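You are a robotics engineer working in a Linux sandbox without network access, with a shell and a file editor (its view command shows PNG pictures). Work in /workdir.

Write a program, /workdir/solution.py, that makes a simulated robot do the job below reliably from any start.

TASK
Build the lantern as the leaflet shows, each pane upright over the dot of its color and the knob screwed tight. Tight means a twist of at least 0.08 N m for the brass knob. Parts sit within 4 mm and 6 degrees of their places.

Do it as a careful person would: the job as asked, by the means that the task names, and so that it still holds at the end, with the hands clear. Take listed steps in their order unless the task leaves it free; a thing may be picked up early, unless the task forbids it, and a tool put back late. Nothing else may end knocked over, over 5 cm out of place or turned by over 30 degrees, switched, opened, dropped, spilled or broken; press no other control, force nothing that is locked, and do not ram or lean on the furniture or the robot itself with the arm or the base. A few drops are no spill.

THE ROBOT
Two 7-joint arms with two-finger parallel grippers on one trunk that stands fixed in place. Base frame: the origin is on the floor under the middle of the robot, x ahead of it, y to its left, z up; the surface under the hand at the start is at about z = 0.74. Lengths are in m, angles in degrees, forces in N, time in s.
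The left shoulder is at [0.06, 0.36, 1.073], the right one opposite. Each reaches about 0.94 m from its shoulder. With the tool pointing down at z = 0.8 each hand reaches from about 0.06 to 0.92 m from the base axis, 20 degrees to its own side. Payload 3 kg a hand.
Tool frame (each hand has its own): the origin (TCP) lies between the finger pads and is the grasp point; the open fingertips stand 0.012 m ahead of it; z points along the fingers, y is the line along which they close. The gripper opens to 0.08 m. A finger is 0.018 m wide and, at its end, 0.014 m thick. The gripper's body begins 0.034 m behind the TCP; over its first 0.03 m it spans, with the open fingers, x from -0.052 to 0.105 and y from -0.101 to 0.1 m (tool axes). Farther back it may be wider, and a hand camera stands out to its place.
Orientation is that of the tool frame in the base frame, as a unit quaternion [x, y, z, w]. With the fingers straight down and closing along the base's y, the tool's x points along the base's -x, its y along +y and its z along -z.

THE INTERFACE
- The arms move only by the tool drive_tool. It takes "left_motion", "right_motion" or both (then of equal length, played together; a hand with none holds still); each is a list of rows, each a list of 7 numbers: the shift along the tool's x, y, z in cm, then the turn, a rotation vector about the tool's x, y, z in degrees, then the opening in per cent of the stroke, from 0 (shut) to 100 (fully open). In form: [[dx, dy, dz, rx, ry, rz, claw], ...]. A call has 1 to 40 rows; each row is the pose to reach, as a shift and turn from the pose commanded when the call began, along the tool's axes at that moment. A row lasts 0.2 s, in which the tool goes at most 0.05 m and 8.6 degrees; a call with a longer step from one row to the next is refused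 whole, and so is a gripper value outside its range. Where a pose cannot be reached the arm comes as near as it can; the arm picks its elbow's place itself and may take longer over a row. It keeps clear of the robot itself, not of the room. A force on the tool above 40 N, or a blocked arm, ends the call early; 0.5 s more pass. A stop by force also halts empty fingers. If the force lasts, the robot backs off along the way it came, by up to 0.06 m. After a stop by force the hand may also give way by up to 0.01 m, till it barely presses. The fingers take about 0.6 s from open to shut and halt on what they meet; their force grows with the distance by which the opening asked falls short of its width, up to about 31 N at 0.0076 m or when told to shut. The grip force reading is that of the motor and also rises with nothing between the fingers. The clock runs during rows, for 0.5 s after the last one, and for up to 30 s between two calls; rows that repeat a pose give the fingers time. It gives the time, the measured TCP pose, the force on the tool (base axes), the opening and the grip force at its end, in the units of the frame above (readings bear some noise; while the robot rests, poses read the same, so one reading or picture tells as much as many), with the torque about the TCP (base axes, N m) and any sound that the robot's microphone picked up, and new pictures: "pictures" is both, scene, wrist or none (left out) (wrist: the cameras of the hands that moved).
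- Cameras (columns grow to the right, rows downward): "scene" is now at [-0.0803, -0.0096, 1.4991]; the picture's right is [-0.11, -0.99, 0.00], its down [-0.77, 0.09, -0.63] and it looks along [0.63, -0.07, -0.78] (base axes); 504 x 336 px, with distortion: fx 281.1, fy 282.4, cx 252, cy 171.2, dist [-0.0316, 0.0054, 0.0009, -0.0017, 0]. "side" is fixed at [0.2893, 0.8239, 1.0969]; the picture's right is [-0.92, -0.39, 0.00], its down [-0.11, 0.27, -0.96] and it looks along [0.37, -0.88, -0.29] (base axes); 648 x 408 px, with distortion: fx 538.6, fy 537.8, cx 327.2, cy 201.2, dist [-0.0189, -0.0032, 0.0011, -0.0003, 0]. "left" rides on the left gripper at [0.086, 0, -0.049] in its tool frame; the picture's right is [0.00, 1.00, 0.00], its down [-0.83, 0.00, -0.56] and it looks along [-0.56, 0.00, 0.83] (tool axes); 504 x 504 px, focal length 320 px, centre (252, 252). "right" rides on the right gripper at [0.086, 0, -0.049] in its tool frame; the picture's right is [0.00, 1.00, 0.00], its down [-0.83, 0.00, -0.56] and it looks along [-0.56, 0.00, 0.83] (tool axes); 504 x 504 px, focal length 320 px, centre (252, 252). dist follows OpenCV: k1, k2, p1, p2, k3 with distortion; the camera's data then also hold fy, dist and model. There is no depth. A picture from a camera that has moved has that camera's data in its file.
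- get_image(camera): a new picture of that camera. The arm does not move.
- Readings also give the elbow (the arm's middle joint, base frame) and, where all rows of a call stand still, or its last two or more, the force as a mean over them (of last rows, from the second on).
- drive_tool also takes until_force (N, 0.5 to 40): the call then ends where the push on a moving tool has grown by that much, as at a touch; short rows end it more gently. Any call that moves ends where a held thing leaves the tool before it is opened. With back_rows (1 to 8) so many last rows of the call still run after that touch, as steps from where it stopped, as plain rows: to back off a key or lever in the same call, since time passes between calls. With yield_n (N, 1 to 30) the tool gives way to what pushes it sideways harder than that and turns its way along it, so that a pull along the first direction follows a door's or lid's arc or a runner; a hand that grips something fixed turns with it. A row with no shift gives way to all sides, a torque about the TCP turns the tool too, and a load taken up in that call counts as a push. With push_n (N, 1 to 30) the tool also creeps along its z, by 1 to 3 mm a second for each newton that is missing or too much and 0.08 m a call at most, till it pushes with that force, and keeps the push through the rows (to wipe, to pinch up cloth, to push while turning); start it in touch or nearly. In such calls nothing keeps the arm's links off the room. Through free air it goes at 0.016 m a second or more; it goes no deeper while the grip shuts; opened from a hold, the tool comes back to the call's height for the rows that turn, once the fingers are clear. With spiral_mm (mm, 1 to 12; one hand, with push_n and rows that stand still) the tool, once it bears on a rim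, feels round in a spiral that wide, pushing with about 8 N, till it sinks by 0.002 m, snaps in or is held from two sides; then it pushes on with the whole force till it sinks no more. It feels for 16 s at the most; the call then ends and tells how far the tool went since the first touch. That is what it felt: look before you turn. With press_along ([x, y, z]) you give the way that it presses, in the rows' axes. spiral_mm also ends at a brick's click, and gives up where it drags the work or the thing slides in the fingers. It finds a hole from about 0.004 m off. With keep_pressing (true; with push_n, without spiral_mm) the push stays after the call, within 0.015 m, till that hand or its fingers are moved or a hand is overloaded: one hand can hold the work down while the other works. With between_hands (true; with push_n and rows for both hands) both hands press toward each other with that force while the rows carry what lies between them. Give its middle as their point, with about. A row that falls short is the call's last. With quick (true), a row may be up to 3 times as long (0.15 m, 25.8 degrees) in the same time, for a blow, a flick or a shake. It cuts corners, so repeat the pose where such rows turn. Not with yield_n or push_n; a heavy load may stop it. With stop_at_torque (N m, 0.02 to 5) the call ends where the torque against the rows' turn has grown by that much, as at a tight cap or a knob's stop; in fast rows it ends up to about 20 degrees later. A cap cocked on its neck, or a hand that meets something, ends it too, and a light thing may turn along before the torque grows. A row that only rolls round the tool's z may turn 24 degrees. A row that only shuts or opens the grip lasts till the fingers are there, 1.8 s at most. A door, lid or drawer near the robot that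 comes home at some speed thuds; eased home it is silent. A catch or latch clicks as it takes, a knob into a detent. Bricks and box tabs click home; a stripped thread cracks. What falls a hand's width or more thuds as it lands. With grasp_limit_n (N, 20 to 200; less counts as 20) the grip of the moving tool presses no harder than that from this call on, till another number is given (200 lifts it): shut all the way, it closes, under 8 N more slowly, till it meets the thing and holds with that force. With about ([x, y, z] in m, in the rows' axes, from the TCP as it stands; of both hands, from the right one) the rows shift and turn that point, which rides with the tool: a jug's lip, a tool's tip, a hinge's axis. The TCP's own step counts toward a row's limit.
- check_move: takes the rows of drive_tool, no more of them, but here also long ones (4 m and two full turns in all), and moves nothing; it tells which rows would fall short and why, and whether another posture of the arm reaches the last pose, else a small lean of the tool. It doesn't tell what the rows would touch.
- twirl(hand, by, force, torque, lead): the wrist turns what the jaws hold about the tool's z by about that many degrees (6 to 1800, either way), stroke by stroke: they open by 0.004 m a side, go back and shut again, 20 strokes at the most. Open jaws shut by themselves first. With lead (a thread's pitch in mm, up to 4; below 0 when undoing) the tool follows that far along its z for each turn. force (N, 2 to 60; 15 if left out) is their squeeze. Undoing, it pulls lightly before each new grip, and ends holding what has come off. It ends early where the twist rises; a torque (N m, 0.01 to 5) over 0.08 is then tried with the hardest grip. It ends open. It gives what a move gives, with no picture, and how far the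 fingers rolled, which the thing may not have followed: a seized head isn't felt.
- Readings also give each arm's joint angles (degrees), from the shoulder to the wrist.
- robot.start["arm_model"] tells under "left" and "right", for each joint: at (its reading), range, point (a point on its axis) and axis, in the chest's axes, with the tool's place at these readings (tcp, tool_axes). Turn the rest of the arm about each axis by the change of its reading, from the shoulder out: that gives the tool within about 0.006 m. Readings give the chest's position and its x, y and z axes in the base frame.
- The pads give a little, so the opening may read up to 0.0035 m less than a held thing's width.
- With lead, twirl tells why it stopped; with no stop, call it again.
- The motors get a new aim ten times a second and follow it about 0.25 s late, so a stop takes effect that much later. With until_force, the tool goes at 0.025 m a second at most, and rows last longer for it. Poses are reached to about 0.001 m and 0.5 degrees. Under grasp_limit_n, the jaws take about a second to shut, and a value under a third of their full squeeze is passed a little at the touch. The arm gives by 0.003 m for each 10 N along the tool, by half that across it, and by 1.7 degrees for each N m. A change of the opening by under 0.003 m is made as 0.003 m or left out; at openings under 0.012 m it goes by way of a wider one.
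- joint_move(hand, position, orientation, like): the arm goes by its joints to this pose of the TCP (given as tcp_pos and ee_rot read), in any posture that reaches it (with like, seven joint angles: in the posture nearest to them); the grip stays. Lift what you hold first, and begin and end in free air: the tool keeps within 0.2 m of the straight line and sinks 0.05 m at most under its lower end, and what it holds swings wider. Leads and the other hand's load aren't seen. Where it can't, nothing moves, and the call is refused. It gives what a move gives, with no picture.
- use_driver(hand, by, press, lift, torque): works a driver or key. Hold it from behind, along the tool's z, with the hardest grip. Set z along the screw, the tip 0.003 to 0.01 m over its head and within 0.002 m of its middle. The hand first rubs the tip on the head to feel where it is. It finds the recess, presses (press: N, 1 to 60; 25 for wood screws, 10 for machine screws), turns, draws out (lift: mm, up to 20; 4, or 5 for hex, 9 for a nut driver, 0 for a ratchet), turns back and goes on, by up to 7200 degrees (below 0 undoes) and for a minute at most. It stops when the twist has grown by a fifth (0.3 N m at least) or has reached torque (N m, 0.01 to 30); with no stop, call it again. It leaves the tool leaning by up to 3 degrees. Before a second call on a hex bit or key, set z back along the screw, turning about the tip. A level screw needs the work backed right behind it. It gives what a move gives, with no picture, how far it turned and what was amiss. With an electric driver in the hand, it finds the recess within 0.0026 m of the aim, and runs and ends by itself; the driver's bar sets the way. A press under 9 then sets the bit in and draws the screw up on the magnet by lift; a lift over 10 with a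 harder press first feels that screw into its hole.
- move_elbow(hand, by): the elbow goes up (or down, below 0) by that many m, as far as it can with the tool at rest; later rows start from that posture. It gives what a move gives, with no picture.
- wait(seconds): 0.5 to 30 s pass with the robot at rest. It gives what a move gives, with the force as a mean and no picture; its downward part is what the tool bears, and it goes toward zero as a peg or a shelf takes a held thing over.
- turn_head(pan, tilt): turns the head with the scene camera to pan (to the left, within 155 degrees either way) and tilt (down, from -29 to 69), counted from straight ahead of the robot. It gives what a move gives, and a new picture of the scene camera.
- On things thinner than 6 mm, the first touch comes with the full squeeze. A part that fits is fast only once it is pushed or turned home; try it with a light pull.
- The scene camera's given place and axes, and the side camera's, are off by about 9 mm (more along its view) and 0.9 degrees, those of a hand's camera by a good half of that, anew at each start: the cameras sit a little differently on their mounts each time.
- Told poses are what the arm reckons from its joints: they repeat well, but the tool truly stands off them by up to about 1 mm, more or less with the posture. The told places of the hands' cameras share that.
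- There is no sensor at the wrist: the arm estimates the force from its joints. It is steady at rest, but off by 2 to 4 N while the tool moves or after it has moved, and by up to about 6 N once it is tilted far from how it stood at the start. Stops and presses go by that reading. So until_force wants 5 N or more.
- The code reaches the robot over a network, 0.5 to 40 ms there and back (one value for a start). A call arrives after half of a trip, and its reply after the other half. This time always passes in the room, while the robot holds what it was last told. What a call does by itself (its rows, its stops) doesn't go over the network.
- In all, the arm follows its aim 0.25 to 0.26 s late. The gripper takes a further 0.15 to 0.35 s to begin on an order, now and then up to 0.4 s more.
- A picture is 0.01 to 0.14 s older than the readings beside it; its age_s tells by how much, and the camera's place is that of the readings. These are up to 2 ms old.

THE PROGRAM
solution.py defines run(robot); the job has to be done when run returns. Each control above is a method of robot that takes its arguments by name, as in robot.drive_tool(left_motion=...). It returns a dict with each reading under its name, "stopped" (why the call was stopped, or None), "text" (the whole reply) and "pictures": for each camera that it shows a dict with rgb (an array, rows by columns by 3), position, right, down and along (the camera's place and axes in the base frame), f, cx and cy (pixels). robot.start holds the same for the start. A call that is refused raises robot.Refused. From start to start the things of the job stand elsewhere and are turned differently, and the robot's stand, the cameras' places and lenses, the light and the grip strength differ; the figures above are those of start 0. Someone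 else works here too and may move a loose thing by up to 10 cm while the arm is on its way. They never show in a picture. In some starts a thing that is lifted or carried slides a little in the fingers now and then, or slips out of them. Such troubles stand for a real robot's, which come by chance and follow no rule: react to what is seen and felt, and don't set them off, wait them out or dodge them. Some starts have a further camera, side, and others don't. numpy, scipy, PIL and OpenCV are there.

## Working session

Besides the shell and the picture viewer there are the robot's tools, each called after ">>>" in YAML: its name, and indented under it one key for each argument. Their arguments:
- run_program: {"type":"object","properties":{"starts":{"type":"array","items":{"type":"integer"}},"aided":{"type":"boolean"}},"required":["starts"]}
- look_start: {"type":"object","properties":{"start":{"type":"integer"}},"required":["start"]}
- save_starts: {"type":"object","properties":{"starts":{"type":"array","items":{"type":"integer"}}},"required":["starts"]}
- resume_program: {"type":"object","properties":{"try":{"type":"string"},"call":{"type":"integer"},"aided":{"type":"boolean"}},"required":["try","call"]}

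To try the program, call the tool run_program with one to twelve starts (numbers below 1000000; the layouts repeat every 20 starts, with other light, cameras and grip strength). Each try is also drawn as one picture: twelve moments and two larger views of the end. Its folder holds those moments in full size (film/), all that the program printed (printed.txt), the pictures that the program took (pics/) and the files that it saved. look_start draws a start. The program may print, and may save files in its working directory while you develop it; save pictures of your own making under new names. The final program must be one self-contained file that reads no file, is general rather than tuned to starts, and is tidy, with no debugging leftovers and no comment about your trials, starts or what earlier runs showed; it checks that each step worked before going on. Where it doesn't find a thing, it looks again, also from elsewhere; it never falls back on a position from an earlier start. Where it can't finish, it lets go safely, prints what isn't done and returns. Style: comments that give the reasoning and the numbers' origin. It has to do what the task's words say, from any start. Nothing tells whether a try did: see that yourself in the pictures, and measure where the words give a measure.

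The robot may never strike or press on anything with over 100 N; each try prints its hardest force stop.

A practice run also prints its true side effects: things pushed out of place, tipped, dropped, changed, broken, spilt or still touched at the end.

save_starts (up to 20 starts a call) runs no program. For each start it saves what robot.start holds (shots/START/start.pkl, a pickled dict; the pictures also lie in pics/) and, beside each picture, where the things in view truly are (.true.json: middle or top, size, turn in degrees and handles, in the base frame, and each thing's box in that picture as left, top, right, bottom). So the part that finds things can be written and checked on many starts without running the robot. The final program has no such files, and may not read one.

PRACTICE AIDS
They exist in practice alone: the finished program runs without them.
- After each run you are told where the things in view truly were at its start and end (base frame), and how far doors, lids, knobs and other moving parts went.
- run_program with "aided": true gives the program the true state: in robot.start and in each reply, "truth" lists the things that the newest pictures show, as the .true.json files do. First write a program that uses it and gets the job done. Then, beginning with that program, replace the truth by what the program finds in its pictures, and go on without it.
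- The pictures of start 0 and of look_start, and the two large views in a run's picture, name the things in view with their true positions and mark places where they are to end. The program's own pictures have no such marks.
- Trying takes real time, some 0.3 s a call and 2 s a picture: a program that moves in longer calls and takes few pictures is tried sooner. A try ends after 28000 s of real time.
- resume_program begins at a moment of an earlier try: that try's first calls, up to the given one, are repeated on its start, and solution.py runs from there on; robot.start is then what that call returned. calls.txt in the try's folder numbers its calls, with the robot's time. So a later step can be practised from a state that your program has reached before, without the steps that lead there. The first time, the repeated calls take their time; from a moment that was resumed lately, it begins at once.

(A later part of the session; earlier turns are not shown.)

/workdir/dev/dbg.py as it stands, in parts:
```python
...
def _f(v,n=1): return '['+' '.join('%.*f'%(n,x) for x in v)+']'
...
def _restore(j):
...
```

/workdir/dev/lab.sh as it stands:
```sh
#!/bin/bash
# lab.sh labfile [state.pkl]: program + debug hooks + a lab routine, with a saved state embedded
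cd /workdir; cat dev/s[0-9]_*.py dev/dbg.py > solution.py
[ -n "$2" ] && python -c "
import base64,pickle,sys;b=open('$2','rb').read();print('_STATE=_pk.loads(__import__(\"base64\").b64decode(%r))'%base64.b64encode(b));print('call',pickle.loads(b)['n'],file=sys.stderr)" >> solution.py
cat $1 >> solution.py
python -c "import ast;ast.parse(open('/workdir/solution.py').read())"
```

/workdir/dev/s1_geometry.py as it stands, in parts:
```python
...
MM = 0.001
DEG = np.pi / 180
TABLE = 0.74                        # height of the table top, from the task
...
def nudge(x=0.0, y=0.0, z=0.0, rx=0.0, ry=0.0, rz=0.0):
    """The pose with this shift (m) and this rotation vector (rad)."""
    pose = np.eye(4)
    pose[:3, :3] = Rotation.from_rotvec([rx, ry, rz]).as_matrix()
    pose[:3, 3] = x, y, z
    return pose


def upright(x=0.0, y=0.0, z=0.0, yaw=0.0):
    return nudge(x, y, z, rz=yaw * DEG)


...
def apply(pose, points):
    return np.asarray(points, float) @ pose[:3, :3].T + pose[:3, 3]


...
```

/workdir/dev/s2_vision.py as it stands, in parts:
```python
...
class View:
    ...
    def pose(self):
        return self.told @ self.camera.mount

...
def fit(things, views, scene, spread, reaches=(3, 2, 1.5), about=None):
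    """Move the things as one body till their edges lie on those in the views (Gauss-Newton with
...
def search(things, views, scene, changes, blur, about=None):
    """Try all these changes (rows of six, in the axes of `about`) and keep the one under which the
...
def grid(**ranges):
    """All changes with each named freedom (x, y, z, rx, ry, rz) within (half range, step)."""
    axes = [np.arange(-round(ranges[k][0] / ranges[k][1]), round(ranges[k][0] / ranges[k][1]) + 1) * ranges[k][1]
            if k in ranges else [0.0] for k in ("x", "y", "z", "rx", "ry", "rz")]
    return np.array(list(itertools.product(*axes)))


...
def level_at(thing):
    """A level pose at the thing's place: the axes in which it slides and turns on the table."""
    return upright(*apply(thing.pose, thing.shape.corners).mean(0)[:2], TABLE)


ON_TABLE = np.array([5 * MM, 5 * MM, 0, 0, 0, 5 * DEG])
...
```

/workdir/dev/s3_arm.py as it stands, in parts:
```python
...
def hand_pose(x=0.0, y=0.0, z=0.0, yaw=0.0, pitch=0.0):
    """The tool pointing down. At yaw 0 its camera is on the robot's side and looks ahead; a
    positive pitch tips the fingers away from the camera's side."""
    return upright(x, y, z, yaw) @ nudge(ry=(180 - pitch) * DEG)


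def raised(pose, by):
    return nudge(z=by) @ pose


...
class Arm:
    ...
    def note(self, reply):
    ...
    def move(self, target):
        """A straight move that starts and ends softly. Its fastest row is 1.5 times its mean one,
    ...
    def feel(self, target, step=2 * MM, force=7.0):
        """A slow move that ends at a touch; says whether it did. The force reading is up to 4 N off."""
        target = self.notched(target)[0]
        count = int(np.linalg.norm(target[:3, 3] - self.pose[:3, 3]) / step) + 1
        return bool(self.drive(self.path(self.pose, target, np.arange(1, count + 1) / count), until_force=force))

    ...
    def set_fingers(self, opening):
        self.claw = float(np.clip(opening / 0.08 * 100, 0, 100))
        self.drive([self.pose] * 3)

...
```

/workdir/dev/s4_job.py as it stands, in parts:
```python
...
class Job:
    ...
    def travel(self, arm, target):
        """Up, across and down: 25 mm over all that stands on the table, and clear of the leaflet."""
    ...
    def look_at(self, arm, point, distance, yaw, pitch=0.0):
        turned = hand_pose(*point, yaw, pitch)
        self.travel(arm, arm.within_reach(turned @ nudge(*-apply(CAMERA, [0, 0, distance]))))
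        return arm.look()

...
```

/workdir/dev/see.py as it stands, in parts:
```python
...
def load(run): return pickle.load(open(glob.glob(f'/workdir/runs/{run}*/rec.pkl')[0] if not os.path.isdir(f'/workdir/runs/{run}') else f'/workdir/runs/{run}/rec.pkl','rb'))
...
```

```bash
cd /workdir; cat dev/s3_arm.py
```

```text
# ----------------------------------------------------------------------------------------------
# Moving
# ----------------------------------------------------------------------------------------------

# About where a hand's camera is, in the tool's axes (from the task): good for aiming it.
CAMERA = nudge(0.086, 0, -0.049) @ nudge(ry=-34 * DEG) @ nudge(rz=90 * DEG)

# The arm takes up its aim in whole millimetres and half degrees, along and about the base's axes.
NOTCH = np.repeat([1 * MM, 0.5 * DEG], 3)


def hand_pose(x=0.0, y=0.0, z=0.0, yaw=0.0, pitch=0.0):
    """The tool pointing down. At yaw 0 its camera is on the robot's side and looks ahead; a
    positive pitch tips the fingers away from the camera's side."""
    return upright(x, y, z, yaw) @ nudge(ry=(180 - pitch) * DEG)


def raised(pose, by):
    return nudge(z=by) @ pose


def at_height(pose, z):
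    return raised(pose, z - pose[2, 3])


def clearance(pose, opening, points):
    """The least distance between these points and the hand, taken as boxes in the tool's axes that
    reach up without end, so that it holds for the way down too."""
    gap = opening / 2 / MM
    boxes = np.array([  # x from, x to, y from, y to, z of the underside; from the task's figures
        [-9, 9, gap, gap + 14, 12], [-9, 9, -gap - 14, -gap, 12],           # fingertips
        [-12, 12, gap, gap + 27, -10], [-12, 12, -gap - 27, -gap, -10],     # fingers
        [-34, 34, -104, 104, -34], [-52, 52, -104, 104, -60],               # body
        [0, 110, -25, 25, -34], [-90, 110, -104, 104, -135]]) * MM          # camera, wrist
    x, y, z = apply(inverse(pose), points).T[:, :, None]
    outside = np.stack([np.maximum(boxes[:, 0] - x, x - boxes[:, 1]), np.maximum(boxes[:, 2] - y, y - boxes[:, 3]), z - boxes[:, 4]])
    return (np.linalg.norm(outside.clip(0), axis=0) + outside.max(0).clip(max=0)).min()


class Arm:
    def __init__(self, robot, name):
        self.robot, self.name = robot, name
        self.side = 1 if name == "left" else -1
        self.shoulder = np.array([0.06, 0.36 * self.side, 1.073])
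        self.camera = Camera()
        self.claw = 100.0           # the opening last asked for, in per cent
        self.held = None            # the part between the fingers ...
        self.hold = None            # ... and its pose in the tool's axes
        self.offset = np.zeros(3)   # what is to be added to the tool's reading
        self.pairs = []             # the tool's reading and the camera's told place, at each look
        self.note(robot.start)

    def note(self, reply):
        self.reading = nudge(*reply[self.name + "_tcp_pos"])
        self.reading[:3, :3] = Rotation.from_quat(reply[self.name + "_ee_rot"]).as_matrix()
        self.pose = nudge(*self.offset) @ self.reading
        self.width, self.joints = reply[self.name + "_grip_width"], reply[self.name + "_joint angles"]
        if self.held:
            self.held.pose = self.pose @ self.hold
        return reply

    def learn_offset(self, picture):
        """The tool's reading is shifted against the told places of its camera, by which all things
        are found. As the hand turns, that shift stays (1 mm or so) while the camera's place on the
        hand (3 mm or so off the task's figure) turns along: least squares tell them apart."""
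        self.pairs.append((self.reading, picture["position"]))
        rows = [np.c_[np.eye(3), tool[:3, :3]] for tool, _ in self.pairs] + [np.diag(0.15 / np.repeat([1.0, 3.0], 3))]
        misses = [place - (tool @ CAMERA)[:3, 3] for tool, place in self.pairs] + [np.zeros(6)]
        self.offset = np.linalg.lstsq(np.vstack(rows), np.concatenate(misses), rcond=None)[0][:3]

    def middle_yaw(self, pose):
        """The yaw at which the last joint is in the middle of its range, with the tool there."""
        x, y = pose[:2, 3] - self.shoulder[:2]
        return np.arctan2(y, x) / DEG - 45 * self.side

    def roll(self, pose):
        """The last joint's angle for this pose; its range is 164 degrees either way."""
        return wrap(np.arctan2(-pose[0, 1], pose[1, 1]) / DEG - self.middle_yaw(pose))

    def spare_reach(self, pose):
        """By the arm's model the wrist lies 0.207 m behind the TCP and 0.088 m aside, toward the
        shoulder, and gets 0.719 m from the shoulder with the elbow at its straightest."""
        out = apply(pose, [0, 0, -0.207]) - self.shoulder
        along = out @ pose[:3, 2]
        return 0.719 - np.hypot(along, np.sqrt(out @ out - along ** 2) - 0.088)

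    def within_reach(self, pose):
        """The pose, drawn toward the shoulder if need be: good enough to take a picture from."""
        inward = unit(self.shoulder[:2] - pose[:2, 3])
        while self.spare_reach(pose) < 15 * MM:
            pose = nudge(*inward * 5 * MM) @ pose
        return pose

    def path(self, start, end, shares):
        """Poses along the straight line. The yaw goes the way round that the last joint allows."""
        yaws = [self.middle_yaw(pose) + self.roll(pose) for pose in (start, end)]
        first, last = (upright(yaw=-yaw) @ nudge(*-pose[:3, 3]) @ pose for yaw, pose in zip(yaws, (start, end)))
        return [upright(*(start[:3, 3] * (1 - s) + end[:3, 3] * s), yaws[0] * (1 - s) + yaws[1] * s)
                @ first @ nudge(*between(first, last) * s) for s in shares]

    def drive(self, poses, **options):
        """Go through these poses. Gives the reason if the robot stopped short."""
        for k in range(0, len(poses), 20):      # 20 rows turn by under 180 degrees
            origin = poses[k - 1] if k else self.pose
            rows = [[*(between(origin, pose) * np.repeat([100, 1 / DEG], 3)).tolist(), self.claw] for pose in poses[k:k + 20]]
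            stopped = self.note(self.robot.drive_tool(**{self.name + "_motion": rows}, **options))["stopped"]
            if stopped:
                return stopped
        return None

    def notched(self, target, extra=((0,) * 6,)):
        """Poses near the target, one for each extra step, that lie whole notches from this one.
        The arm makes such a step truly; any other it rounds in a way that cannot be foreseen."""
        here, turned = nudge(*self.pose[:3, 3]), nudge(*-self.pose[:3, 3]) @ self.pose
        step = np.round(between(here, target @ inverse(turned)) / NOTCH) * NOTCH
        return [here @ nudge(*(step + more)) @ turned for more in extra]

    def move(self, target):
        """A straight move that starts and ends softly. Its fastest row is 1.5 times its mean one,
        and a row may go 0.05 m and 8.6 degrees."""
        target = self.notched(target)[0]
        probe = self.path(self.pose, target, [0, 0.1])
        step = between(*probe) * 10
        count = int(max(np.linalg.norm(step[:3]) / 0.028, np.linalg.norm(step[3:]) / DEG / 5.2)) + 2
        shares = np.arange(1, count + 1) / count
        return self.drive(self.path(self.pose, target, shares ** 2 * (3 - 2 * shares)))

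    def feel(self, target, step=2 * MM, force=7.0):
        """A slow move that ends at a touch; says whether it did. The force reading is up to 4 N off."""
        target = self.notched(target)[0]
        count = int(np.linalg.norm(target[:3, 3] - self.pose[:3, 3]) / step) + 1
        return bool(self.drive(self.path(self.pose, target, np.arange(1, count + 1) / count), until_force=force))

    def aim_here(self):
        """Up to half a notch of an earlier order may still be open, and be made good as a whole one
        at any time. An order for the very pose that the tool has clears it."""
        try:
            self.note(self.robot.joint_move(hand=self.name, position=self.reading[:3, 3].tolist(), like=self.joints,
                                            orientation=Rotation.from_matrix(self.pose[:3, :3]).as_quat().tolist()))
        except self.robot.Refused:
            pass

    def set_fingers(self, opening):
        self.claw = float(np.clip(opening / 0.08 * 100, 0, 100))
        self.drive([self.pose] * 3)

    def look(self):
        """A picture, once the arm has settled."""
        settled = self.note(self.robot.wait(seconds=0.5))
        picture = self.robot.get_image(camera=self.name)["pictures"][self.name]
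        self.learn_offset(picture)
        self.note(settled)
        view = View(picture, self.camera, self.pose, self.width)
        if self.camera.grey is None:
            view.learn_grey()
        return view
```

```bash
cd /workdir; cat dev/s4_job.py
```

```text
# ----------------------------------------------------------------------------------------------
# The job
# ----------------------------------------------------------------------------------------------

# Heights of the parts' undersides over the table in the finished lantern (mm).
CUP_Z, LIGHT_Z, POST_Z, FRAME_Z, ROOF_Z, KNOB_Z = 18.0, 22.0, 6.5, 123.0, 133.0, 191.2
QUARTERS, HALVES, ALL_ROUND = range(0, 360, 90), (0, 180), range(0, 360, 15)
FOUND = 0.25        # the least quality at which a thing counts as seen


class Trouble(Exception):
    """A step that cannot be finished."""


class Part(Thing):
    """A thing to set in. The fingers close on `width`, from `opening`, at a height of `grip` and
    `aside` of its middle. It may be turned by any of `turns`, and it can first touch `entry` over
    its seat. All in mm. A hand that leans by one of `pitches` reaches farther."""

    def __init__(self, name, shape, colours, width, opening, grip, turns, entry, aside=0.0, pitches=(0,), pose=None):
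        super().__init__(name, shape, colours, pose)
        self.width, self.opening, self.entry = width * MM, opening * MM, entry * MM
        self.grips = [upright(yaw=yaw) @ hand_pose(0, side * MM, grip * MM, pitch=pitch)
                      for pitch in pitches for yaw in turns for side in {aside, -aside}]
        self.seat = None


def top_of(thing):
    return apply(thing.pose, thing.shape.corners)[:, 2].max()


def points_of(things):
    return np.vstack([apply(t.pose, np.vstack([t.shape.edges[::2, :3], t.shape.skin[:, :3], t.shape.corners])) for t in things])


def best_order(scores):
    """For each row the column that it gets, when no column is used twice."""
    return max(itertools.permutations(range(len(scores))), key=lambda order: sum(row[k] for row, k in zip(scores, order)))


class Job:
    def __init__(self, robot):
        self.robot = robot
        self.arms = self.left, self.right = Arm(robot, "left"), Arm(robot, "right")
        self.base = Thing("base", base_shape(), ["dark wood"])
        self.leaflet = Thing("leaflet", leaflet_shape(), ["paper"])
        self.cup = Part("cup", cup_shape(), ["brass"], 46, 62, 21, ALL_ROUND, BASE_TOP - CUP_Z)
        self.light = Part("tea light", light_shape(), ["white"], 38, 54, 32, ALL_ROUND, CUP_Z + 20 - LIGHT_Z)
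        self.frame = Part("top frame", frame_shape(), ["dark wood"], 31, 47, 16, QUARTERS, POST_Z + POST_TOP - FRAME_Z, aside=48.5)
        self.roof = Part("roof", roof_shape(), ["copper"], 30, 46, 51, QUARTERS, 8)
        self.knob = Part("knob", knob_shape(), ["brass"], 26, 42, 22, ALL_ROUND, 5)
        # Posts and panes stand in blocks, 5 mm over the table.
        self.posts = [Part("post", post_shape(), ["light wood"], 18, 34, 113, QUARTERS, BASE_TOP - POST_Z,
                           pitches=(0, 12, 24, -12), pose=upright(x * MM, 0, TABLE + 5 * MM)) for x in (-75, -25, 25, 75)]
        self.panes = [Part("pane", pane_shape(), PANE_COLOURS, 3, 18, 92, HALVES, POST_Z + POST_TOP - BASE_TOP,
                           pitches=(0, -12), pose=upright(0, y * MM, TABLE + 5 * MM)) for y in (-60, -20, 20, 60)]
        # A group is what moves as one body when it is pushed about; its first thing is on the table.
        self.lantern = [self.base]
        self.post_group = [Thing("post block", block_shape(100, 30, 20), ["light wood"]), *self.posts]
        self.pane_group = [Thing("pane block", block_shape(55, 80, 18), ["light wood"]), *self.panes]
        self.groups = [self.lantern, self.post_group, self.pane_group,
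                       [self.frame], [self.roof], [self.cup], [self.light], [self.knob]]
        self.scene = []         # the things whose places are known
        self.active = None      # the arm that is out over the table

    # ---- Getting about

    def park(self, arm):
        self.travel(arm, hand_pose(0.42, 0.42 * arm.side, 1.12))
        self.active = None

    def travel(self, arm, target):
        """Up, across and down: 25 mm over all that stands on the table, and clear of the leaflet."""
        if self.active not in (arm, None):
            self.park(self.active)
        self.active = arm
        standing = [top_of(thing) for thing in self.scene if thing not in (arm.held, self.leaflet)]
        hang = max(12 * MM, arm.pose[2, 3] - apply(arm.held.pose, arm.held.shape.corners)[:, 2].min() if arm.held else 0)
        floor = max(standing + [TABLE + (5 + POST_TOP) * MM]) + hang + 25 * MM
        board = points_of([self.leaflet])
        for z in np.arange(floor, 1.1, 0.01) if floor < 1.1 else [floor]:
            start, end = (at_height(pose, max(pose[2, 3], z)) for pose in (arm.pose, target))
            if self.leaflet not in self.scene or all(clearance(pose, 0.08, board) > 15 * MM
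                                                     for pose in arm.path(start, end, np.linspace(0, 1, 20))):
                break
        for pose in (start, end, target):
            if np.abs(between(arm.pose, pose)).max() > 1 * MM and arm.move(pose):
                raise Trouble(f"the {arm.name} arm was stopped on its way")

    def look_from(self, arm, x, y, z, yaw=0.0):
        """A picture with the camera there, looking steeply down."""
        turned = hand_pose(x, y, z, yaw, pitch=-15)
        self.travel(arm, arm.within_reach(turned @ nudge(*-CAMERA[:3, 3])))
        return arm.look()

    def look_at(self, arm, point, distance, yaw, pitch=0.0):
        turned = hand_pose(*point, yaw, pitch)
        self.travel(arm, arm.within_reach(turned @ nudge(*-apply(CAMERA, [0, 0, distance]))))
        return arm.look()

    # ---- Finding things

    def group_of(self, thing):
        return next(group for group in self.groups if thing in group)

    def search_for(self, group, views, height=0.0):
        """Try to find the group in these views."""
        is_round = group[0] in (self.cup, self.light, self.knob)
        period = 90 if len(group) == 1 else 180
        if locate(group, views, self.scene, [0] if is_round else range(-period // 2, period // 2, 10), height) < FOUND:
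            return False
        self.scene += [thing for thing in group if thing not in self.scene]
        return True

    def survey(self):
        """Look the table over, calibrate each hand's camera on the base, then find all things."""
        views = []
        for arm in self.arms:
            arm.move(at_height(arm.pose, 1.12))
            views.append(self.look_from(arm, 0.38, 0.31 * arm.side, 1.2))
            self.park(arm)
        for arm in reversed(self.arms):
            views.append(self.look_from(arm, 0.46, 0.06 * arm.side, 1.2))
            if not self.search_for(self.lantern, views[-1:], 10 * MM):
                raise Trouble("the base was not found")
            if self.leaflet not in self.scene:
                locate_leaflet(self.leaflet, views[-1:], self.scene, self.base.at[0])
                self.scene.append(self.leaflet)
            top = self.base.at + BASE_TOP * MM * UP
            close = [self.look_at(arm, top + [0, aside, 0], 0.26, yaw * arm.side, pitch)
                     for aside, yaw, pitch in ((0.07, 0, -15), (-0.07, 0, -15), (0, 50, 0), (0, -80, 0))]
            if calibrate(self.base, close, []) > 3 * MM:
                raise Trouble(f"the {arm.name} camera could not be calibrated")
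        locate_leaflet(self.leaflet, views, self.scene, self.base.at[0])
        for group in self.groups[1:]:
            if not self.search_for(group, views):
                raise Trouble(f"the {group[0].name} was not found")
        dots = np.c_[SIDES * DOT, np.full(4, BASE_TOP)] * MM
        scores = [sum(view.likeness([colour], view.project(apply(self.base.pose, dots))) for view in close) for colour in PANE_COLOURS]
        self.dots = dict(zip(PANE_COLOURS, best_order(scores)))
        scores = [[colour_share([pane], views, self.scene, [colour]) for colour in PANE_COLOURS] for pane in self.panes]
        for pane, k in zip(self.panes, best_order(scores)):
            pane.colours, pane.name = [PANE_COLOURS[k]], PANE_COLOURS[k] + " pane"

    def track(self, group, views):
        """Bring a group's pose up to date from close views. Says whether it is still there."""
        move_together(group, upright(*group[0].at[:2], TABLE, yaw_of(group[0].pose)) @ inverse(group[0].pose))
        turns = group[0] not in (self.cup, self.light, self.knob)
        search(group, views, self.scene, grid(x=(6 * MM, 1.5 * MM), y=(6 * MM, 1.5 * MM), rz=(2 * DEG * turns, DEG)), 1.5, level_at(group[0]))
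        quality = fit(group, views, self.scene, [3 * MM, 3 * MM, 1 * MM, 0, 0, 3 * DEG * turns], about=level_at(group[0]))
        return quality * colour_share(group, views, self.scene) > FOUND

    def find_again(self, arm, group):
        """Somebody has moved the group, by 0.1 m at most. Look from above, from more and more sides."""
        x, y, _ = group[0].at
        views = []
        for dx, dy in ((-0.12, 0), (-0.1, 0.12), (-0.1, -0.12), (-0.25, 0)):
            views.append(self.look_from(arm, max(x + dx, 0.28), y + dy, 1.15))
            if self.search_for(group, views):
                return
        raise Trouble(f"the {group[0].name} was not found again")

    def turn_post(self, post, views):
        """Turn the post's model till its grooves lie where the views show them."""
        stood, scores = post.pose, []
        for yaw in QUARTERS:
            post.pose, score = stood @ upright(yaw=yaw), 0.0
            for view in views:
                points, directions, weights = view.edges_of([post], self.scene)
                offset, strength = view.nearest_edges(*view.across(points, directions), 1.5)
                score += weights @ (strength * (np.abs(offset) < 1.2) - 0.4)
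            scores.append(score)
        post.pose = stood @ upright(yaw=QUARTERS[np.argmax(scores)])
        return np.argmax(scores)

    # ---- Planning

    def plan(self, part, seats):
        """The arm, grip and seat that leave the most room (m, up to 15 mm) both where the part is
        taken and where it is set in. Gives that room first."""
        others = [thing for thing in self.scene if thing is not part]
        around_part, around_seat = points_of(others), points_of([t for t in others if t in self.posts or t not in self.lantern])
        carried = max(top_of(t) for t in others if t is not self.leaflet) + 25 * MM

        def room(arm, pose, grip, points):
            # The arm must reach there at carrying height too, and keep 15 degrees off its last joint's end.
            reach, roll = min(arm.spare_reach(pose), arm.spare_reach(at_height(pose, carried + grip[2, 3]))), abs(arm.roll(pose))
            least = min(reach, (149 - roll) * MM, 15 * MM)
            if least > 0:
                least = min(least, clearance(pose, part.opening, points))
            # Where the room is the same, an upright hand near its shoulder with a straight wrist is best.
            return least - 15 * MM * abs(grip[2, 0]) + 0.02 * min(reach, 0.1) - 0.01 * MM * roll

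        best = (-np.inf,)
        for arm, grip in itertools.product(self.arms, part.grips):
            taking = room(arm, part.pose @ grip, grip, around_part)
            for seat in seats if taking > best[0] else []:
                both = min(taking, room(arm, self.base.pose @ seat @ grip, grip, around_seat))
                if both > best[0]:
                    best = both, arm, grip, seat
        return best

    # ---- Taking a part

    def take(self, arm, part, grip):
        """Says whether the part is now in the hand."""
        group = self.group_of(part)
        arm.set_fingers(part.opening)
        self.travel(arm, raised(part.pose @ grip, 0.09))
        clear = top_of(part) - (part.pose @ grip)[2, 3] + (12 + 6) * MM
        for lift in (clear + 0.02, clear):
            views = [arm.look()]
            if not self.track(group, views):
                self.find_again(arm, group)
                return False
            if len(group) > 1:
                fit([part], views, self.scene, [0.5 * MM, 0.5 * MM, 0, DEG, DEG, 2 * DEG])
            if part in self.posts and self.turn_post(part, views):
                return False
            arm.move(raised(part.pose @ grip, lift))
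        touched = arm.feel(part.pose @ grip, 4 * MM)
        if not touched:
            arm.set_fingers(0)
        if touched or abs(arm.width - part.width) > 2.5 * MM:
            arm.set_fingers(part.opening)
            arm.move(raised(arm.pose, 0.06))
            return False
        arm.held, arm.hold = part, inverse(arm.pose) @ part.pose
        group.remove(part)
        return True

    # ---- Setting it in

    def check_hold(self, arm, view):
        """Measure how the part lies between the fingers; it can only slide in their plane."""
        part = arm.held
        turns = part not in (self.cup, self.light, self.knob)
        spread = [1.5 * MM, 1 * MM, 1 * MM, 0.5 * DEG, 1.5 * DEG, DEG * turns]
        search([part], [view], self.scene, grid(y=(2 * MM, 0.25 * MM), rx=(DEG, 0.5 * DEG), rz=(2 * DEG * turns, 0.5 * DEG)), 1.0, arm.pose)
        quality, kept = fit([part], [view], self.scene, spread, (4, 3, 2, 1.5), arm.pose), part.pose
        search([part], [view], self.scene, grid(x=(8 * MM, MM), z=(10 * MM, MM), ry=(12 * DEG, DEG)), 1.3, arm.pose)
        slid = fit([part], [view], self.scene, spread, about=arm.pose)
        if slid < quality + 0.08:
            part.pose = kept
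        arm.hold = inverse(arm.pose) @ part.pose
        return max(quality, slid)

    def goal_of(self, part, seat, view=None):
        """Where the part belongs. What rests on another part goes by that part's own place."""
        guide = {self.light: self.cup, self.roof: self.frame, self.knob: self.roof}.get(part)
        if view:
            # A camera's tilt that is 0.3 degrees off would shift the posts' tops by 0.6 mm.
            tall = len(self.lantern) > 4
            fit(self.lantern, [view], self.scene, [MM, MM, MM, 0.3 * DEG * tall, 0.3 * DEG * tall, DEG], (2, 1.5))
        if not guide:
            return self.base.pose @ seat
        if view:
            fit([guide], [view], self.scene, [0.4 * MM, 0.4 * MM, 0, 0, 0, 0.5 * DEG * (guide is not self.cup)], (2, 1.5))
        return guide.pose @ inverse(guide.seat) @ seat

    def line_up(self, arm, seat, aside):
        """Bring the held part to 3 mm over its way in. Part and lantern are measured in the same
        picture, so the errors of arm and camera cancel."""
        part = arm.held
        # How far it may be off, in its own axes: a pane has only 0.5 mm to either side.
        play = np.array([1.5, 0.2, 2.0, 1.5, 1.5, 0.35] if part in self.panes else [0.6, 0.6, 2.0, 0.6, 0.6, 1.0]) * np.repeat([MM, DEG], 3)
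        nearby = grid(x=(2 * MM, MM), y=(2 * MM, MM), rx=(NOTCH[3], NOTCH[3]), ry=(NOTCH[3], NOTCH[3]))
        self.travel(arm, raised(self.goal_of(part, seat), part.entry + 0.035) @ inverse(arm.hold))
        for gap in [15 * MM] + [3 * MM] * 6:
            view = arm.look()
            self.check_hold(arm, view)
            if not self.track(self.lantern, [view]):
                raise Trouble("the lantern is not where it was")
            goal = self.goal_of(part, seat, view)
            over = nudge(*arm.pose[:3, :2] @ aside) @ goal @ nudge(z=part.entry + gap)

            def miss(tool):
                return np.linalg.norm(between(over, tool @ arm.hold) / play)

            best = min(arm.notched(over @ inverse(arm.hold), nearby), key=miss)
            if miss(arm.pose) < max(1.2, miss(best) + 0.4):
                break
            arm.move(best)
        return goal

    def lower(self, arm, goal):
        """Feel the part into its way, then down to its seat. Gives how far short of it it is."""
        part = arm.held

        def short():
            return part.at[2] - goal[2, 3]

        inside = part.entry - 5 * MM
        arm.aim_here()
        arm.feel(raised(arm.pose, inside - short()), 1 * MM, 7 if part in self.panes else 11)
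        if short() < inside + 2.5 * MM:
            if short() > 4 * MM:
                arm.feel(raised(arm.pose, 3 * MM - short()), 4 * MM, 10)
            if short() < 5 * MM:
                arm.feel(raised(arm.pose, -8 * MM - short()), 1 * MM, 10)
        return short()

    def put(self, arm, seat):
        part = arm.held
        # A picture tells least along its line of sight, the tool's x: that is where to try next.
        step = 0.4 * MM if part in self.panes else 0.9 * MM
        for aside in ((0, 0), (0, 0), (1, 0), (-1, 0), (0, 1), (0, -1), (2, 0), (-2, 0), (1, 1), (-1, -1), (1, -1), (-1, 1)):
            goal = self.line_up(arm, seat, np.multiply(aside, [0.9 * MM, step]))
            if self.lower(arm, goal) < 2.7 * MM:
                break
            arm.move(raised(arm.pose, 0.02))
        else:
            raise Trouble(f"the {part.name} does not go in")
        if part is self.knob:
            self.screw(arm)
        arm.held = None
        arm.set_fingers(part.opening)
        part.pose, part.seat = goal, seat
        self.lantern.append(part)
        arm.move(raised(arm.pose, 0.06))
        view = arm.look()
        self.track(self.lantern, [view])
        fit([part], [view], self.scene, [1 * MM, 1 * MM, 1 * MM, DEG, DEG, DEG], (4, 3, 2, 1.5))
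        part.pose = self.base.pose @ seat

    def screw(self, arm):
        rolled = 0.0
        for _ in range(5):
            reply = arm.note(self.robot.twirl(hand=arm.name, by=1800, torque=0.12, lead=1.0))
            rolled += reply["fingers rolled"]
            if reply["stopped"] and "twist" not in reply["stopped"]:
                break
            if reply["stopped"] and reply["fingers rolled"] < 15:
                return rolled
        raise Trouble("the knob does not get tight")

    def install(self, choose):
        for attempt in range(5):
            part, seats = choose()
            room, arm, grip, seat = self.plan(part, seats)
            if room < -2 * MM:
                raise Trouble(f"no hand can bring the {part.name} to its place")
            if self.take(arm, part, grip):
                return self.put(arm, seat)
        raise Trouble(f"the {part.name} could not be picked up")

    def next_post(self):
        """The socket that is hardest to serve comes first, while all posts are still to be had."""
        seats = [upright(z=POST_Z * MM, yaw=yaw) @ nudge(-SOCKET * MM, -SOCKET * MM) for yaw in QUARTERS]
        taken = [post.seat[:2, 3] for post in self.posts if post in self.lantern]
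        free = [seat for seat in seats if all(np.linalg.norm(seat[:2, 3] - place) > 0.02 for place in taken)]
        loose = [post for post in self.posts if post not in self.lantern]
        offers = [max(((self.plan(post, [seat])[0], post, seat) for post in loose), key=lambda offer: offer[0]) for seat in free]
        _, post, seat = min(offers, key=lambda offer: offer[0])
        return post, [seat]

    def build(self):
        def centred(z, turns):
            return [upright(z=z * MM, yaw=yaw) for yaw in turns]

        self.survey()
        self.install(lambda: (self.cup, centred(CUP_Z, ALL_ROUND)))
        self.install(lambda: (self.light, centred(LIGHT_Z, ALL_ROUND)))
        block = self.post_group[0]
        views = [self.look_at(self.left, [*block.at[:2], TABLE + 0.11], 0.2, yaw, -10) for yaw in (-30, 30)]
        self.track(self.post_group, views)
        for post in self.posts:
            fit([post], views, self.scene, [0.5 * MM, 0.5 * MM, 0, DEG, DEG, 2 * DEG])
            self.turn_post(post, views)
        for _ in self.posts:
            self.install(self.next_post)
        for pane in self.panes:
            side = upright(z=BASE_TOP * MM, yaw=90 * self.dots[pane.colours[0]]) @ upright(SOCKET * MM, yaw=90)
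            self.install(lambda: (pane, [side @ upright(yaw=yaw) for yaw in HALVES]))
        self.install(lambda: (self.frame, centred(FRAME_Z, QUARTERS)))
        self.install(lambda: (self.roof, centred(ROOF_Z, QUARTERS)))
        self.install(lambda: (self.knob, centred(KNOB_Z, ALL_ROUND)))
        self.park(self.active)


def run(robot):
    job = Job(robot)
    try:
        job.build()
    except Trouble as trouble:
        print("Not finished:", trouble)
```

```bash
cd /workdir; cat dev/dbg.py dev/see.py dev/l1.py
```

```text
# ---- development only: log and record
import pickle as _pk, traceback as _tb
_LOG=[]; _REC=[]; _JOB=[None]; _T=[0.0]; _EV=[]; _QUIET=[]; _TOOK=[0.0]
def _log(*a): _LOG.append('%6.1f #%d '%(_T[0],len(_REC)-1)+' '.join(str(x) for x in a))
def _ev(*a): _log('EVENT',*a); _EV.append('#%d '%(len(_REC)-1)+' '.join(str(x) for x in a))
def _f(v,n=1): return '['+' '.join('%.*f'%(n,x) for x in v)+']'
def _six(b): return _f(b[:3]*1000)+_f(b[3:]/DEG,2)
def _wrap(owner,name,after,before=None):
    if not (name in owner if isinstance(owner,dict) else hasattr(owner,name)): return
    fn=owner[name] if isinstance(owner,dict) else getattr(owner,name)
    def w(*a,**k):
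        pre=before(*a,**k) if before else None
        r=fn(*a,**k); after(r,pre,*a,**k); return r
    if isinstance(owner,dict): owner[name]=w
    else: setattr(owner,name,w)
def _snap():
    j=_JOB[0]
    if _REC and j: _REC[-1]['scene']=[(t.name,t.pose.copy()) for t in j.scene]; _REC[-1]['mount']=[a.camera.mount for a in j.arms if a.name==_REC[-1]['h']][0]
def _note(r,pre,arm,reply):
    _T[0]=reply['t']; arm.reply=reply
    snd=[l for l in reply['text'].split('\n') if 'sound' in l.lower() or 'heard' in l.lower()]
    if snd: _ev('SOUND',snd)
    if 'fingers rolled' in reply: _log(' twirl',reply['fingers rolled'],reply['strokes'],reply['stopped'],_f(arm.pose[:3,3]*1000))
    if reply['stopped'] and 'left the tool' in reply['stopped']: _ev('DROP',arm.held and arm.held.name,'%.1fs after grip at'%(_T[0]-_TOOK[0]),_f(arm.pose[:3,3],3),'w',arm.width)
_wrap(Arm,'note',_note)
def _look(v,pre,arm):
    _REC.append(dict(h=arm.name,told=v.told,tool=arm.pose,f=v.f,jpg=cv2.imencode('.png',v.rgb[...,::-1].astype(np.uint8))[1],width=arm.width,grey=arm.camera.grey,mount=arm.camera.mount,
        before=[(t.name,t.pose.copy()) for t in _JOB[0].scene],held=arm.held and arm.held.name,t=_T[0]))
    _REC[-1]['open']=True
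def _predrive(arm,*a,**k):
    if _REC and _REC[-1].pop('open',False): _snap()
_wrap(Arm,'look',_look,_predrive)
def _drive(r,pre,arm,poses,**k):
    e=between(poses[-1],arm.pose)
    if r or np.abs(e[:3]).max()>.0035 or k: _log(' ',arm.name,'feel' if k else 'MOVE',(r or '').split('; the comm')[0].replace('the force on the tool changed by as much as was asked','touch')[:150],'err',_six(e),'F',arm.reply[arm.name+'_contact_force'],'w',arm.width,
        ('%s z %.1f'%(arm.held.name,(arm.held.at[2]-_JOB[0].base.at[2])*1000)) if arm.held else '')
    if r and not k and 'left the tool' not in r: _ev('STOP',r[:120])
_wrap(Arm,'drive',_drive,_predrive)
_wrap(Arm,'aim_here',lambda r,p,arm:np.abs(between(p,arm.pose)/[1,1,1,5,5,5]).max()>.0008 and _ev('aim_here moved',_six(between(p,arm.pose))),lambda arm:(_predrive(arm),arm.pose)[1])
_wrap(Arm,'set_fingers',lambda r,p,arm,o:(_log('  fingers',o,arm.width,arm.reply[arm.name+'_gripper_force']),_TOOK.__setitem__(0,_T[0])) if o==0 else None)
_wrap(globals(),'fit',lambda r,p,th,*a,**k:_log('    fit',th[0].name,len(th),'%.2f'%r,_six(between(p,th[0].pose))) if not _QUIET else None,lambda th,*a,**k:th[0].pose)
_wrap(globals(),'locate',lambda r,p,th,*a,**k:(_QUIET.pop(),_log('  locate',th[0].name,'%.2f'%r,_f(th[0].at,3),'%.0f'%yaw_of(th[0].pose))),lambda *a,**k:_QUIET.append(1))
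_wrap(globals(),'calibrate',lambda r,p,b,v,s:(_QUIET.pop(),_log('calibrate %.1f'%(r*1000),[_f(a.offset*1000,2) for a in _JOB[0].arms],_six(between(np.eye(4),v[0].camera.mount)))),lambda *a,**k:_QUIET.append(1))
_wrap(Job,'track',lambda r,p,j,g,v:_log('   track',g[0].name,r,'colour %.2f'%colour_share(g,v,j.scene),_six(between(p,g[0].pose))),lambda j,g,v:g[0].pose)
_wrap(Job,'find_again',lambda r,p,j,arm,g:_ev('moved',g[0].name,'%.0f'%(np.linalg.norm(g[0].at-p)*1000)),lambda j,arm,g:g[0].at.copy())
_wrap(Job,'turn_post',lambda r,p,*a:_log('   turn_post',r))
_wrap(Job,'take',lambda r,p,j,arm,part,grip:_log(' took',r,_six(between(np.eye(4),grip@arm.hold)) if r else ''),lambda j,arm,part,grip:_log('TAKE',part.name,arm.name,'roll %.0f'%arm.roll(part.pose@grip),'pitch %.0f'%(np.arcsin(grip[2,0])/DEG),_f(part.at,3)))
def _hold(r,p,j,arm,v):
    d=between(np.eye(4),arm.hold@inverse(p)); _log('   hold %.2f'%r,_six(d),'w',arm.width)
    if np.linalg.norm(d[:3])>.0022 or np.linalg.norm(d[3:])>2.5*DEG or r<.5: _ev('slide',arm.held.name,'%.2f'%r,_f(d[[0,2]]*1000),'%.1f'%(d[4]/DEG))
_wrap(Job,'check_hold',_hold,lambda j,arm,v:arm.hold)
_wrap(Job,'goal_of',lambda r,p,j,part,seat,view=None:_log('   part off goal',_six(between(r,part.pose))) if view else None)
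_wrap(Job,'put',lambda r,p,j,arm,seat:_log(' PUT',p.name),lambda j,arm,seat:arm.held)
_wrap(Job,'lower',lambda r,p,j,arm,goal:(_ev if abs(r)>.002 else _log)('LOWER',p,'short %.1f'%(r*1000)),lambda j,arm,goal:arm.held.name)
_wrap(Job,'screw',lambda r,p,j,arm:_ev('screwed',r))
_wrap(Job,'__init__',lambda r,p,j,robot:_JOB.__setitem__(0,j))
class _Count:
    def __init__(s,r): s.r=r; s.n=_STATE['n'] if _STATE else 0
    def __getattr__(s,k):
        f=getattr(s.r,k)
        if k in ('start','Refused'): return f
        def g(*a,**kw):
            s.n+=1; return f(*a,**kw)
        return g
def _things(j): return [j.base,j.leaflet,j.cup,j.light,j.frame,j.roof,j.knob,*j.posts,*j.panes,j.post_group[0],j.pane_group[0]]
def _dump(tag):
    j=_JOB[0]; T=_things(j); ix=lambda L:[T.index(t) for t in L]
    d=dict(n=j.robot.n,things=[{k:v for k,v in vars(t).items() if k in('name','colours','pose','seat')} for t in T],scene=ix(j.scene),groups=[ix(g) for g in j.groups],dots=j.dots,
        active=j.active and j.active.name,arms=[dict(claw=a.claw,held=a.held and T.index(a.held),hold=a.hold,offset=a.offset,pairs=a.pairs,mount=a.camera.mount,grey=a.camera.grey) for a in j.arms])
    _pk.dump(d,open('state_%s.pkl'%tag,'wb')); _ev('state',tag,'call',j.robot.n)
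def _restore(j):
    d=_STATE; T=_things(j)
    for t,v in zip(T,d['things']): vars(t).update(v)
    j.scene=[T[i] for i in d['scene']]; j.dots=d['dots']
    while len(j.groups)<len(d['groups']): j.groups.append([])
    for g,v in zip(j.groups,d['groups']): g[:]=[T[i] for i in v]
    for a,v in zip(j.arms,d['arms']):
        a.claw,a.hold,a.offset,a.pairs,a.camera.mount,a.camera.grey=v['claw'],v['hold'],v['offset'],v['pairs'],v['mount'],v['grey']; a.held=None if v['held'] is None else T[v['held']]
        if a.name==d['active']: j.active=a
        a.note(j.robot.start)
_STATE=None
_LAB=None
_run=run
def run(robot):
    robot=_Count(robot)
    try: (_LAB or _run)(robot)
    except Exception: print(_tb.format_exc()[-700:])
    print('; '.join(_EV)[:1500])
    _snap(); open('log.txt','w').write('\n'.join(_LOG)+'\n'); _pk.dump(_REC,open('rec.pkl','wb'))
# see.py RUN cols size idx[:names][:b][:n]...   overlays of recorded views (b: poses before the fit, n: no overlay)
exec(open('/workdir/dev/tools.py').read())
SH={'base':base_shape(),'top frame':frame_shape(),'roof':roof_shape(),'cup':cup_shape(),'tea light':light_shape(),'knob':knob_shape(),'post':post_shape(),'post block':block_shape(100,30,20),'pane block':block_shape(55,80,18),'leaflet':leaflet_shape()}
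PS=pane_shape()
def load(run): return pickle.load(open(glob.glob(f'/workdir/runs/{run}*/rec.pkl')[0] if not os.path.isdir(f'/workdir/runs/{run}') else f'/workdir/runs/{run}/rec.pkl','rb'))
def view_of(r,key='scene'):
    c=Camera(); c.mount=r['mount']; c.grey=r['grey']; T=r['told']
    v=View(dict(right=T[:3,0],down=T[:3,1],along=T[:3,2],position=T[:3,3],f=r['f'],cx=252,cy=252,rgb=cv2.imdecode(r['jpg'],1)[...,::-1]),c,r['tool'],r['width'])
    return v,[Thing(n,SH.get(n,PS),(),p) for n,p in r.get(key,r['before'])]
if __name__=='__main__':
    rec=load(sys.argv[1]); ims=[]
    for a in sys.argv[4:]:
        a=a.split(':'); v,sc=view_of(rec[int(a[0])],'before' if 'b' in a[2:] else 'scene')
        size=int(sys.argv[3])
        if len(a)>1 and a[1][:1].isdigit():
            x0,y0,w=map(int,a[1].split(',')); k=size/w
            o=cv2.resize(v.rgb[y0:y0+w,x0:x0+w,::-1].astype(np.uint8),(size,size),interpolation=cv2.INTER_CUBIC)
            if 'n' not in a[2:]:
                for u in (v.project(v.edges_of(sc,sc)[0])-[x0,y0]+.5)*k-.5: cv2.circle(o,(int(round(u[0])),int(round(u[1]))),1,(0,255,0),-1)
        else:
            th=[t for t in sc if len(a)<2 or not a[1] or any(n in t.name for n in a[1].split('+'))]
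            o=overlay(v,th,sc,size,len(a)>1 and bool(a[1])) if 'n' not in a[2:] else cv2.resize(v.rgb[...,::-1].astype(np.uint8),(size,size))
        ims.append(label(o,a[0]))
    sheet(ims,int(sys.argv[2]))
def crop(run,i,x0,y0,w,key='scene',size=500,gain=1.3,h=None):
    v,sc=view_of(load(run)[i],key or 'scene'); k=size/w
    o=cv2.resize(np.clip(v.rgb[y0:y0+w,x0:x0+w,::-1]*gain,0,255).astype(np.uint8),(size,size),interpolation=cv2.INTER_CUBIC)
    if key:
        for u in (v.project(v.edges_of(sc,sc)[0])-[x0,y0]+.5)*k-.5: cv2.circle(o,(int(round(u[0])),int(round(u[1]))),1,(0,0,255),-1)
    return label(o,run[-7:]+' %d %s'%(i,key))
def at(run,i,name,p,w,key=None,size=450,gain=1.5,k=0):
    v,sc=view_of(load(run)[i]); th=[t for t in sc if name in t.name][k]
    u=v.project(apply(th.pose,np.array(p)*MM)); x0,y0=np.clip(u-w/2,0,504-w).astype(int)
    return crop(run,i,x0,y0,w,key,size,gain)
def held(run,i,p,w,key=None,size=500,gain=1.5):
    r=load(run)[i]; v,sc=view_of(r); th=min([t for t in sc if t.name==r['held']],key=lambda t:np.linalg.norm(apply(t.pose,t.shape.corners).mean(0)-v.fingers.at))
    s=np.sign(apply(inverse(th.pose),v.pose[:3,3])[0]); p=np.array(p)*[s,1,1]
    u=v.project(apply(th.pose,p*MM)); x0,y0=np.clip(u-w/2,0,504-w).astype(int)
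    return crop(run,i,x0,y0,w,key,size,gain)

def _LAB(robot):
    j=Job(robot); j.survey(); arm=j.right
    pane=min(j.panes,key=lambda p:p.at[0])
    grip=min((g for g in pane.grips if abs(g[2,0])<.01),key=lambda g:abs(arm.roll(pane.pose@g)))
    print(j.take(arm,pane,grip))
    T=hand_pose(0.46,-0.20,0.74+0.11,90)
    j.travel(arm,raised(T,0.02)); arm.move(T@nudge(rx=-12*DEG)); arm.held=None; j.scene.remove(pane); arm.set_fingers(0.07); arm.move(raised(T,0.12))
    for x,y in ((0.3,-0.2),(0.3,-0.55),(0.25,0)): j.look_from(arm,x,y,1.1)
    robot.turn_head(pan=-30,tilt=60); arm.note(robot.wait(seconds=.5))
    _dump('a')
```

```bash
cd /workdir; cat dev/tools.py; ls runs/029_start13 runs/029_start13/pics | head -60; tail -5 runs/029_start13/calls.txt | cut -c1-200; python - <<'E'
import pickle,glob
s=pickle.load(open(glob.glob('shots/0/start.pkl')[0],'rb'))
print(s['arm_model']['right'])
E
```

```text
"""offline helpers on top of the program's own modules"""
import pickle, glob, sys, os, time
for f in sorted(glob.glob('/workdir/dev/s[0-9]_*.py')): exec(compile(open(f).read(),f,'exec'))
np.set_printoptions(suppress=True,precision=2,linewidth=170)
def overlay(view,things,scene=(),size=380,crop=True,pad=12,extra=None):
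    im=view.rgb[...,::-1].astype(np.uint8); uv=view.project(view.edges_of(things,scene)[0])
    if extra is not None: uv=np.vstack([uv,extra])
    x0=y0=0; w=504
    if crop and len(uv):
        lo,hi=uv.min(0)-pad,uv.max(0)+pad; w=int(min(504,(hi-lo).max())); x0,y0=np.clip((lo+hi)/2-w/2,0,504-w).astype(int)
    s=size/w; o=cv2.resize(im[y0:y0+w,x0:x0+w],(size,size),interpolation=cv2.INTER_CUBIC)
    for u in (uv-[x0,y0]+.5)*s-.5:
        x,y=int(round(u[0])),int(round(u[1]))
        if 0<=x<size and 0<=y<size: o[y,x]=(0,255,0) if s<2.5 else o[y,x]; s>=2.5 and cv2.circle(o,(x,y),1,(0,255,0),-1)
    return o
def sheet(ims,cols=4,out='/tmp/a.png'):
    ims=ims+[ims[0]*0]*(-len(ims)%cols)
    cv2.imwrite(out,np.vstack([np.hstack(ims[i:i+cols]) for i in range(0,len(ims),cols)]))
def label(im,t):
    cv2.putText(im,str(t),(3,14),0,0.5,(0,255,255),1); return im
def true_things(truth):
    S={'lantern base':base_shape,'top frame':frame_shape,'copper roof':roof_shape,'brass cup':cup_shape,'battery tea light':light_shape,'brass knob':knob_shape,'grooved post':post_shape,
       'post block':lambda:block_shape(100,30,20),'pane block':lambda:block_shape(55,80,18)}
    out=[];seen=set()
    for t in truth:
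        k=(t['name'],tuple(t['centre']))
        if k in seen or t['name']=='leaflet': continue
        seen.add(k)
        sh=pane_shape() if t['name'].endswith(' pane') else S[t['name']]()
        out.append(Thing(t['name'],sh,(),upright(*t['centre'][:2],t['foot_top_z'][0],t['yaw'])))
    return out
runs/029_start13:
calls.txt
film
film.png
log.txt
pics
printed.txt
rec.pkl
solution.py
state_a.pkl

runs/029_start13/pics:
000_left.json
000_left.png
000_right.json
000_right.png
000_scene.json
000_scene.png
000_side.json
000_side.png
006_left.json
006_left.png
014_right.json
014_right.png
021_right.json
021_right.png
026_right.json
026_right.png
031_right.json
031_right.png
035_right.json
035_right.png
041_right.json
041_right.png
049_left.json
049_left.png
054_left.json
054_left.png
058_left.json
058_left.png
063_left.json
063_left.png
069_left.json
069_left.png
079_right.json
079_right.png
082_right.json
082_right.png
099_right.json
099_right.png
103_right.json
103_right.png
109_right.json
109_right.png
110_scene.json
110_scene.png
88 130.3 s drive_tool
89 131.3 s wait
90 131.3 s get_image
91 132.6 s turn_head
92 133.6 s wait
{'at': [5.5, 3.1, 0.31, 117.68, -0.02, 59.28, 5.73], 'range': [[-164.0, 164.0], [-99.0, 99.0], [-164.0, 164.0], [6.0, 174.0], [-164.0, 164.0], [-33.0, 179.0], [-209.0, 119.0]], 'point': [[0.06, -0.36, 0.0], [0.06, -0.36, 0.0], [0.077, -0.3584, 0.3155], [0.159, -0.35, 0.3111], [0.5292, -0.3123, 0.1855], [0.5292, -0.3123, 0.1855], [0.6166, -0.3034, 0.0784]], 'axis': [[0.0, 0.0, 1.0], [-0.0959, 0.9954, 0.0], [0.0538, 0.0052, 0.9985], [-0.1012, 0.9949, 0.0003], [0.8548, 0.0871, -0.5117], [-0.1014, 0.9948, 0.0], [-0.001, -0.0001, -1.0]], 'slides': [False, False, False, False, False, False, False], 'tcp': [0.6165, -0.3034, -0.0216], 'tool_axes': [[-1.0, -0.0016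, 0.001], [-0.0016, 1.0, -0.0001], [-0.001, -0.0001, -1.0]]}
```

```bash
cd /workdir; cat > dev/lablib.py <<'E'

def flat(x,y,yaw): return upright(x,y,TABLE+1.5*MM,yaw)@nudge(ry=90*DEG)@nudge(rz=90*DEG)@nudge(z=-49*MM)   # its top points along yaw
def find_flat(j,arm,pane,x,y,r=0.015):
    views=[j.look_at(arm,[x,y,TABLE],0.22,0,-25)]
    best=(0,)
    for yaw in range(0,360,30):
        pane.pose=flat(x,y,yaw)
        search([pane],views,j.scene,grid(x=(r,3*MM),y=(r,3*MM),rz=(15*DEG,3*DEG)),1.8,level_at(pane))
        _QUIET.append(1); q=fit([pane],views,j.scene,ON_TABLE,(4,3,2,1.5),level_at(pane)); _QUIET.pop()
        if q>best[0]: best=q,pane.pose
    pane.pose=best[1]; c=apply(pane.pose,[0,0,.049]); yaw=np.arctan2(pane.pose[1,2],pane.pose[0,2])/DEG
    print('pane %.2f'%best[0],_f(c,4),'%.1f'%yaw); return c,yaw
def F(arm): return _f(arm.reply[arm.name+'_contact_force'])+_f(arm.pose[:3,3]*1000)
E
cat > /tmp/l.py <<'E'
def _LAB(robot):
    j=Job(robot); _restore(j); arm=j.right
    pane=[p for p in j.panes if p not in j.scene][0]
    c,yaw=find_flat(j,arm,pane,0.464,-0.233)
    arm.set_fingers(0.04)
    for name,p in (('pane',c),('table',np.array([0.47,-0.35,0]))):
        T=hand_pose(p[0],p[1],TABLE+0.012,0)
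        j.travel(arm,raised(T,0.012)); arm.note(robot.wait(seconds=.5)); print(name,'free',F(arm))
        arm.feel(raised(T,-0.005),1*MM,7); arm.note(robot.wait(seconds=.5)); print(' touch',F(arm))
        for d in (1,-1):
            r=arm.note(robot.drive_tool(right_motion=[[-d*0.2*k,0,0,0,0,0,arm.claw] for k in range(1,11)],push_n=15)); print(' slid',F(arm),r['stopped'])
        r=arm.note(robot.drive_tool(right_motion=[[0,-0.2*k,0,0,0,0,arm.claw] for k in range(1,11)],push_n=15)); print(' slid y',F(arm),r['stopped'])
        arm.move(raised(arm.pose,0.03))
    c,yaw=find_flat(j,arm,pane,c[0],c[1],0.03)
    r=robot.check_move(right_motion=[[0,0,0,0,60,0,50],[0,0,-90,0,0,0,50]]); print({k:v for k,v in r.items() if k!='pictures'})
E
cat dev/lablib.py /tmp/l.py > dev/l2.py; dev/lab.sh dev/l2.py runs/029_start13/state_a.pkl
```

```text
call 92
```

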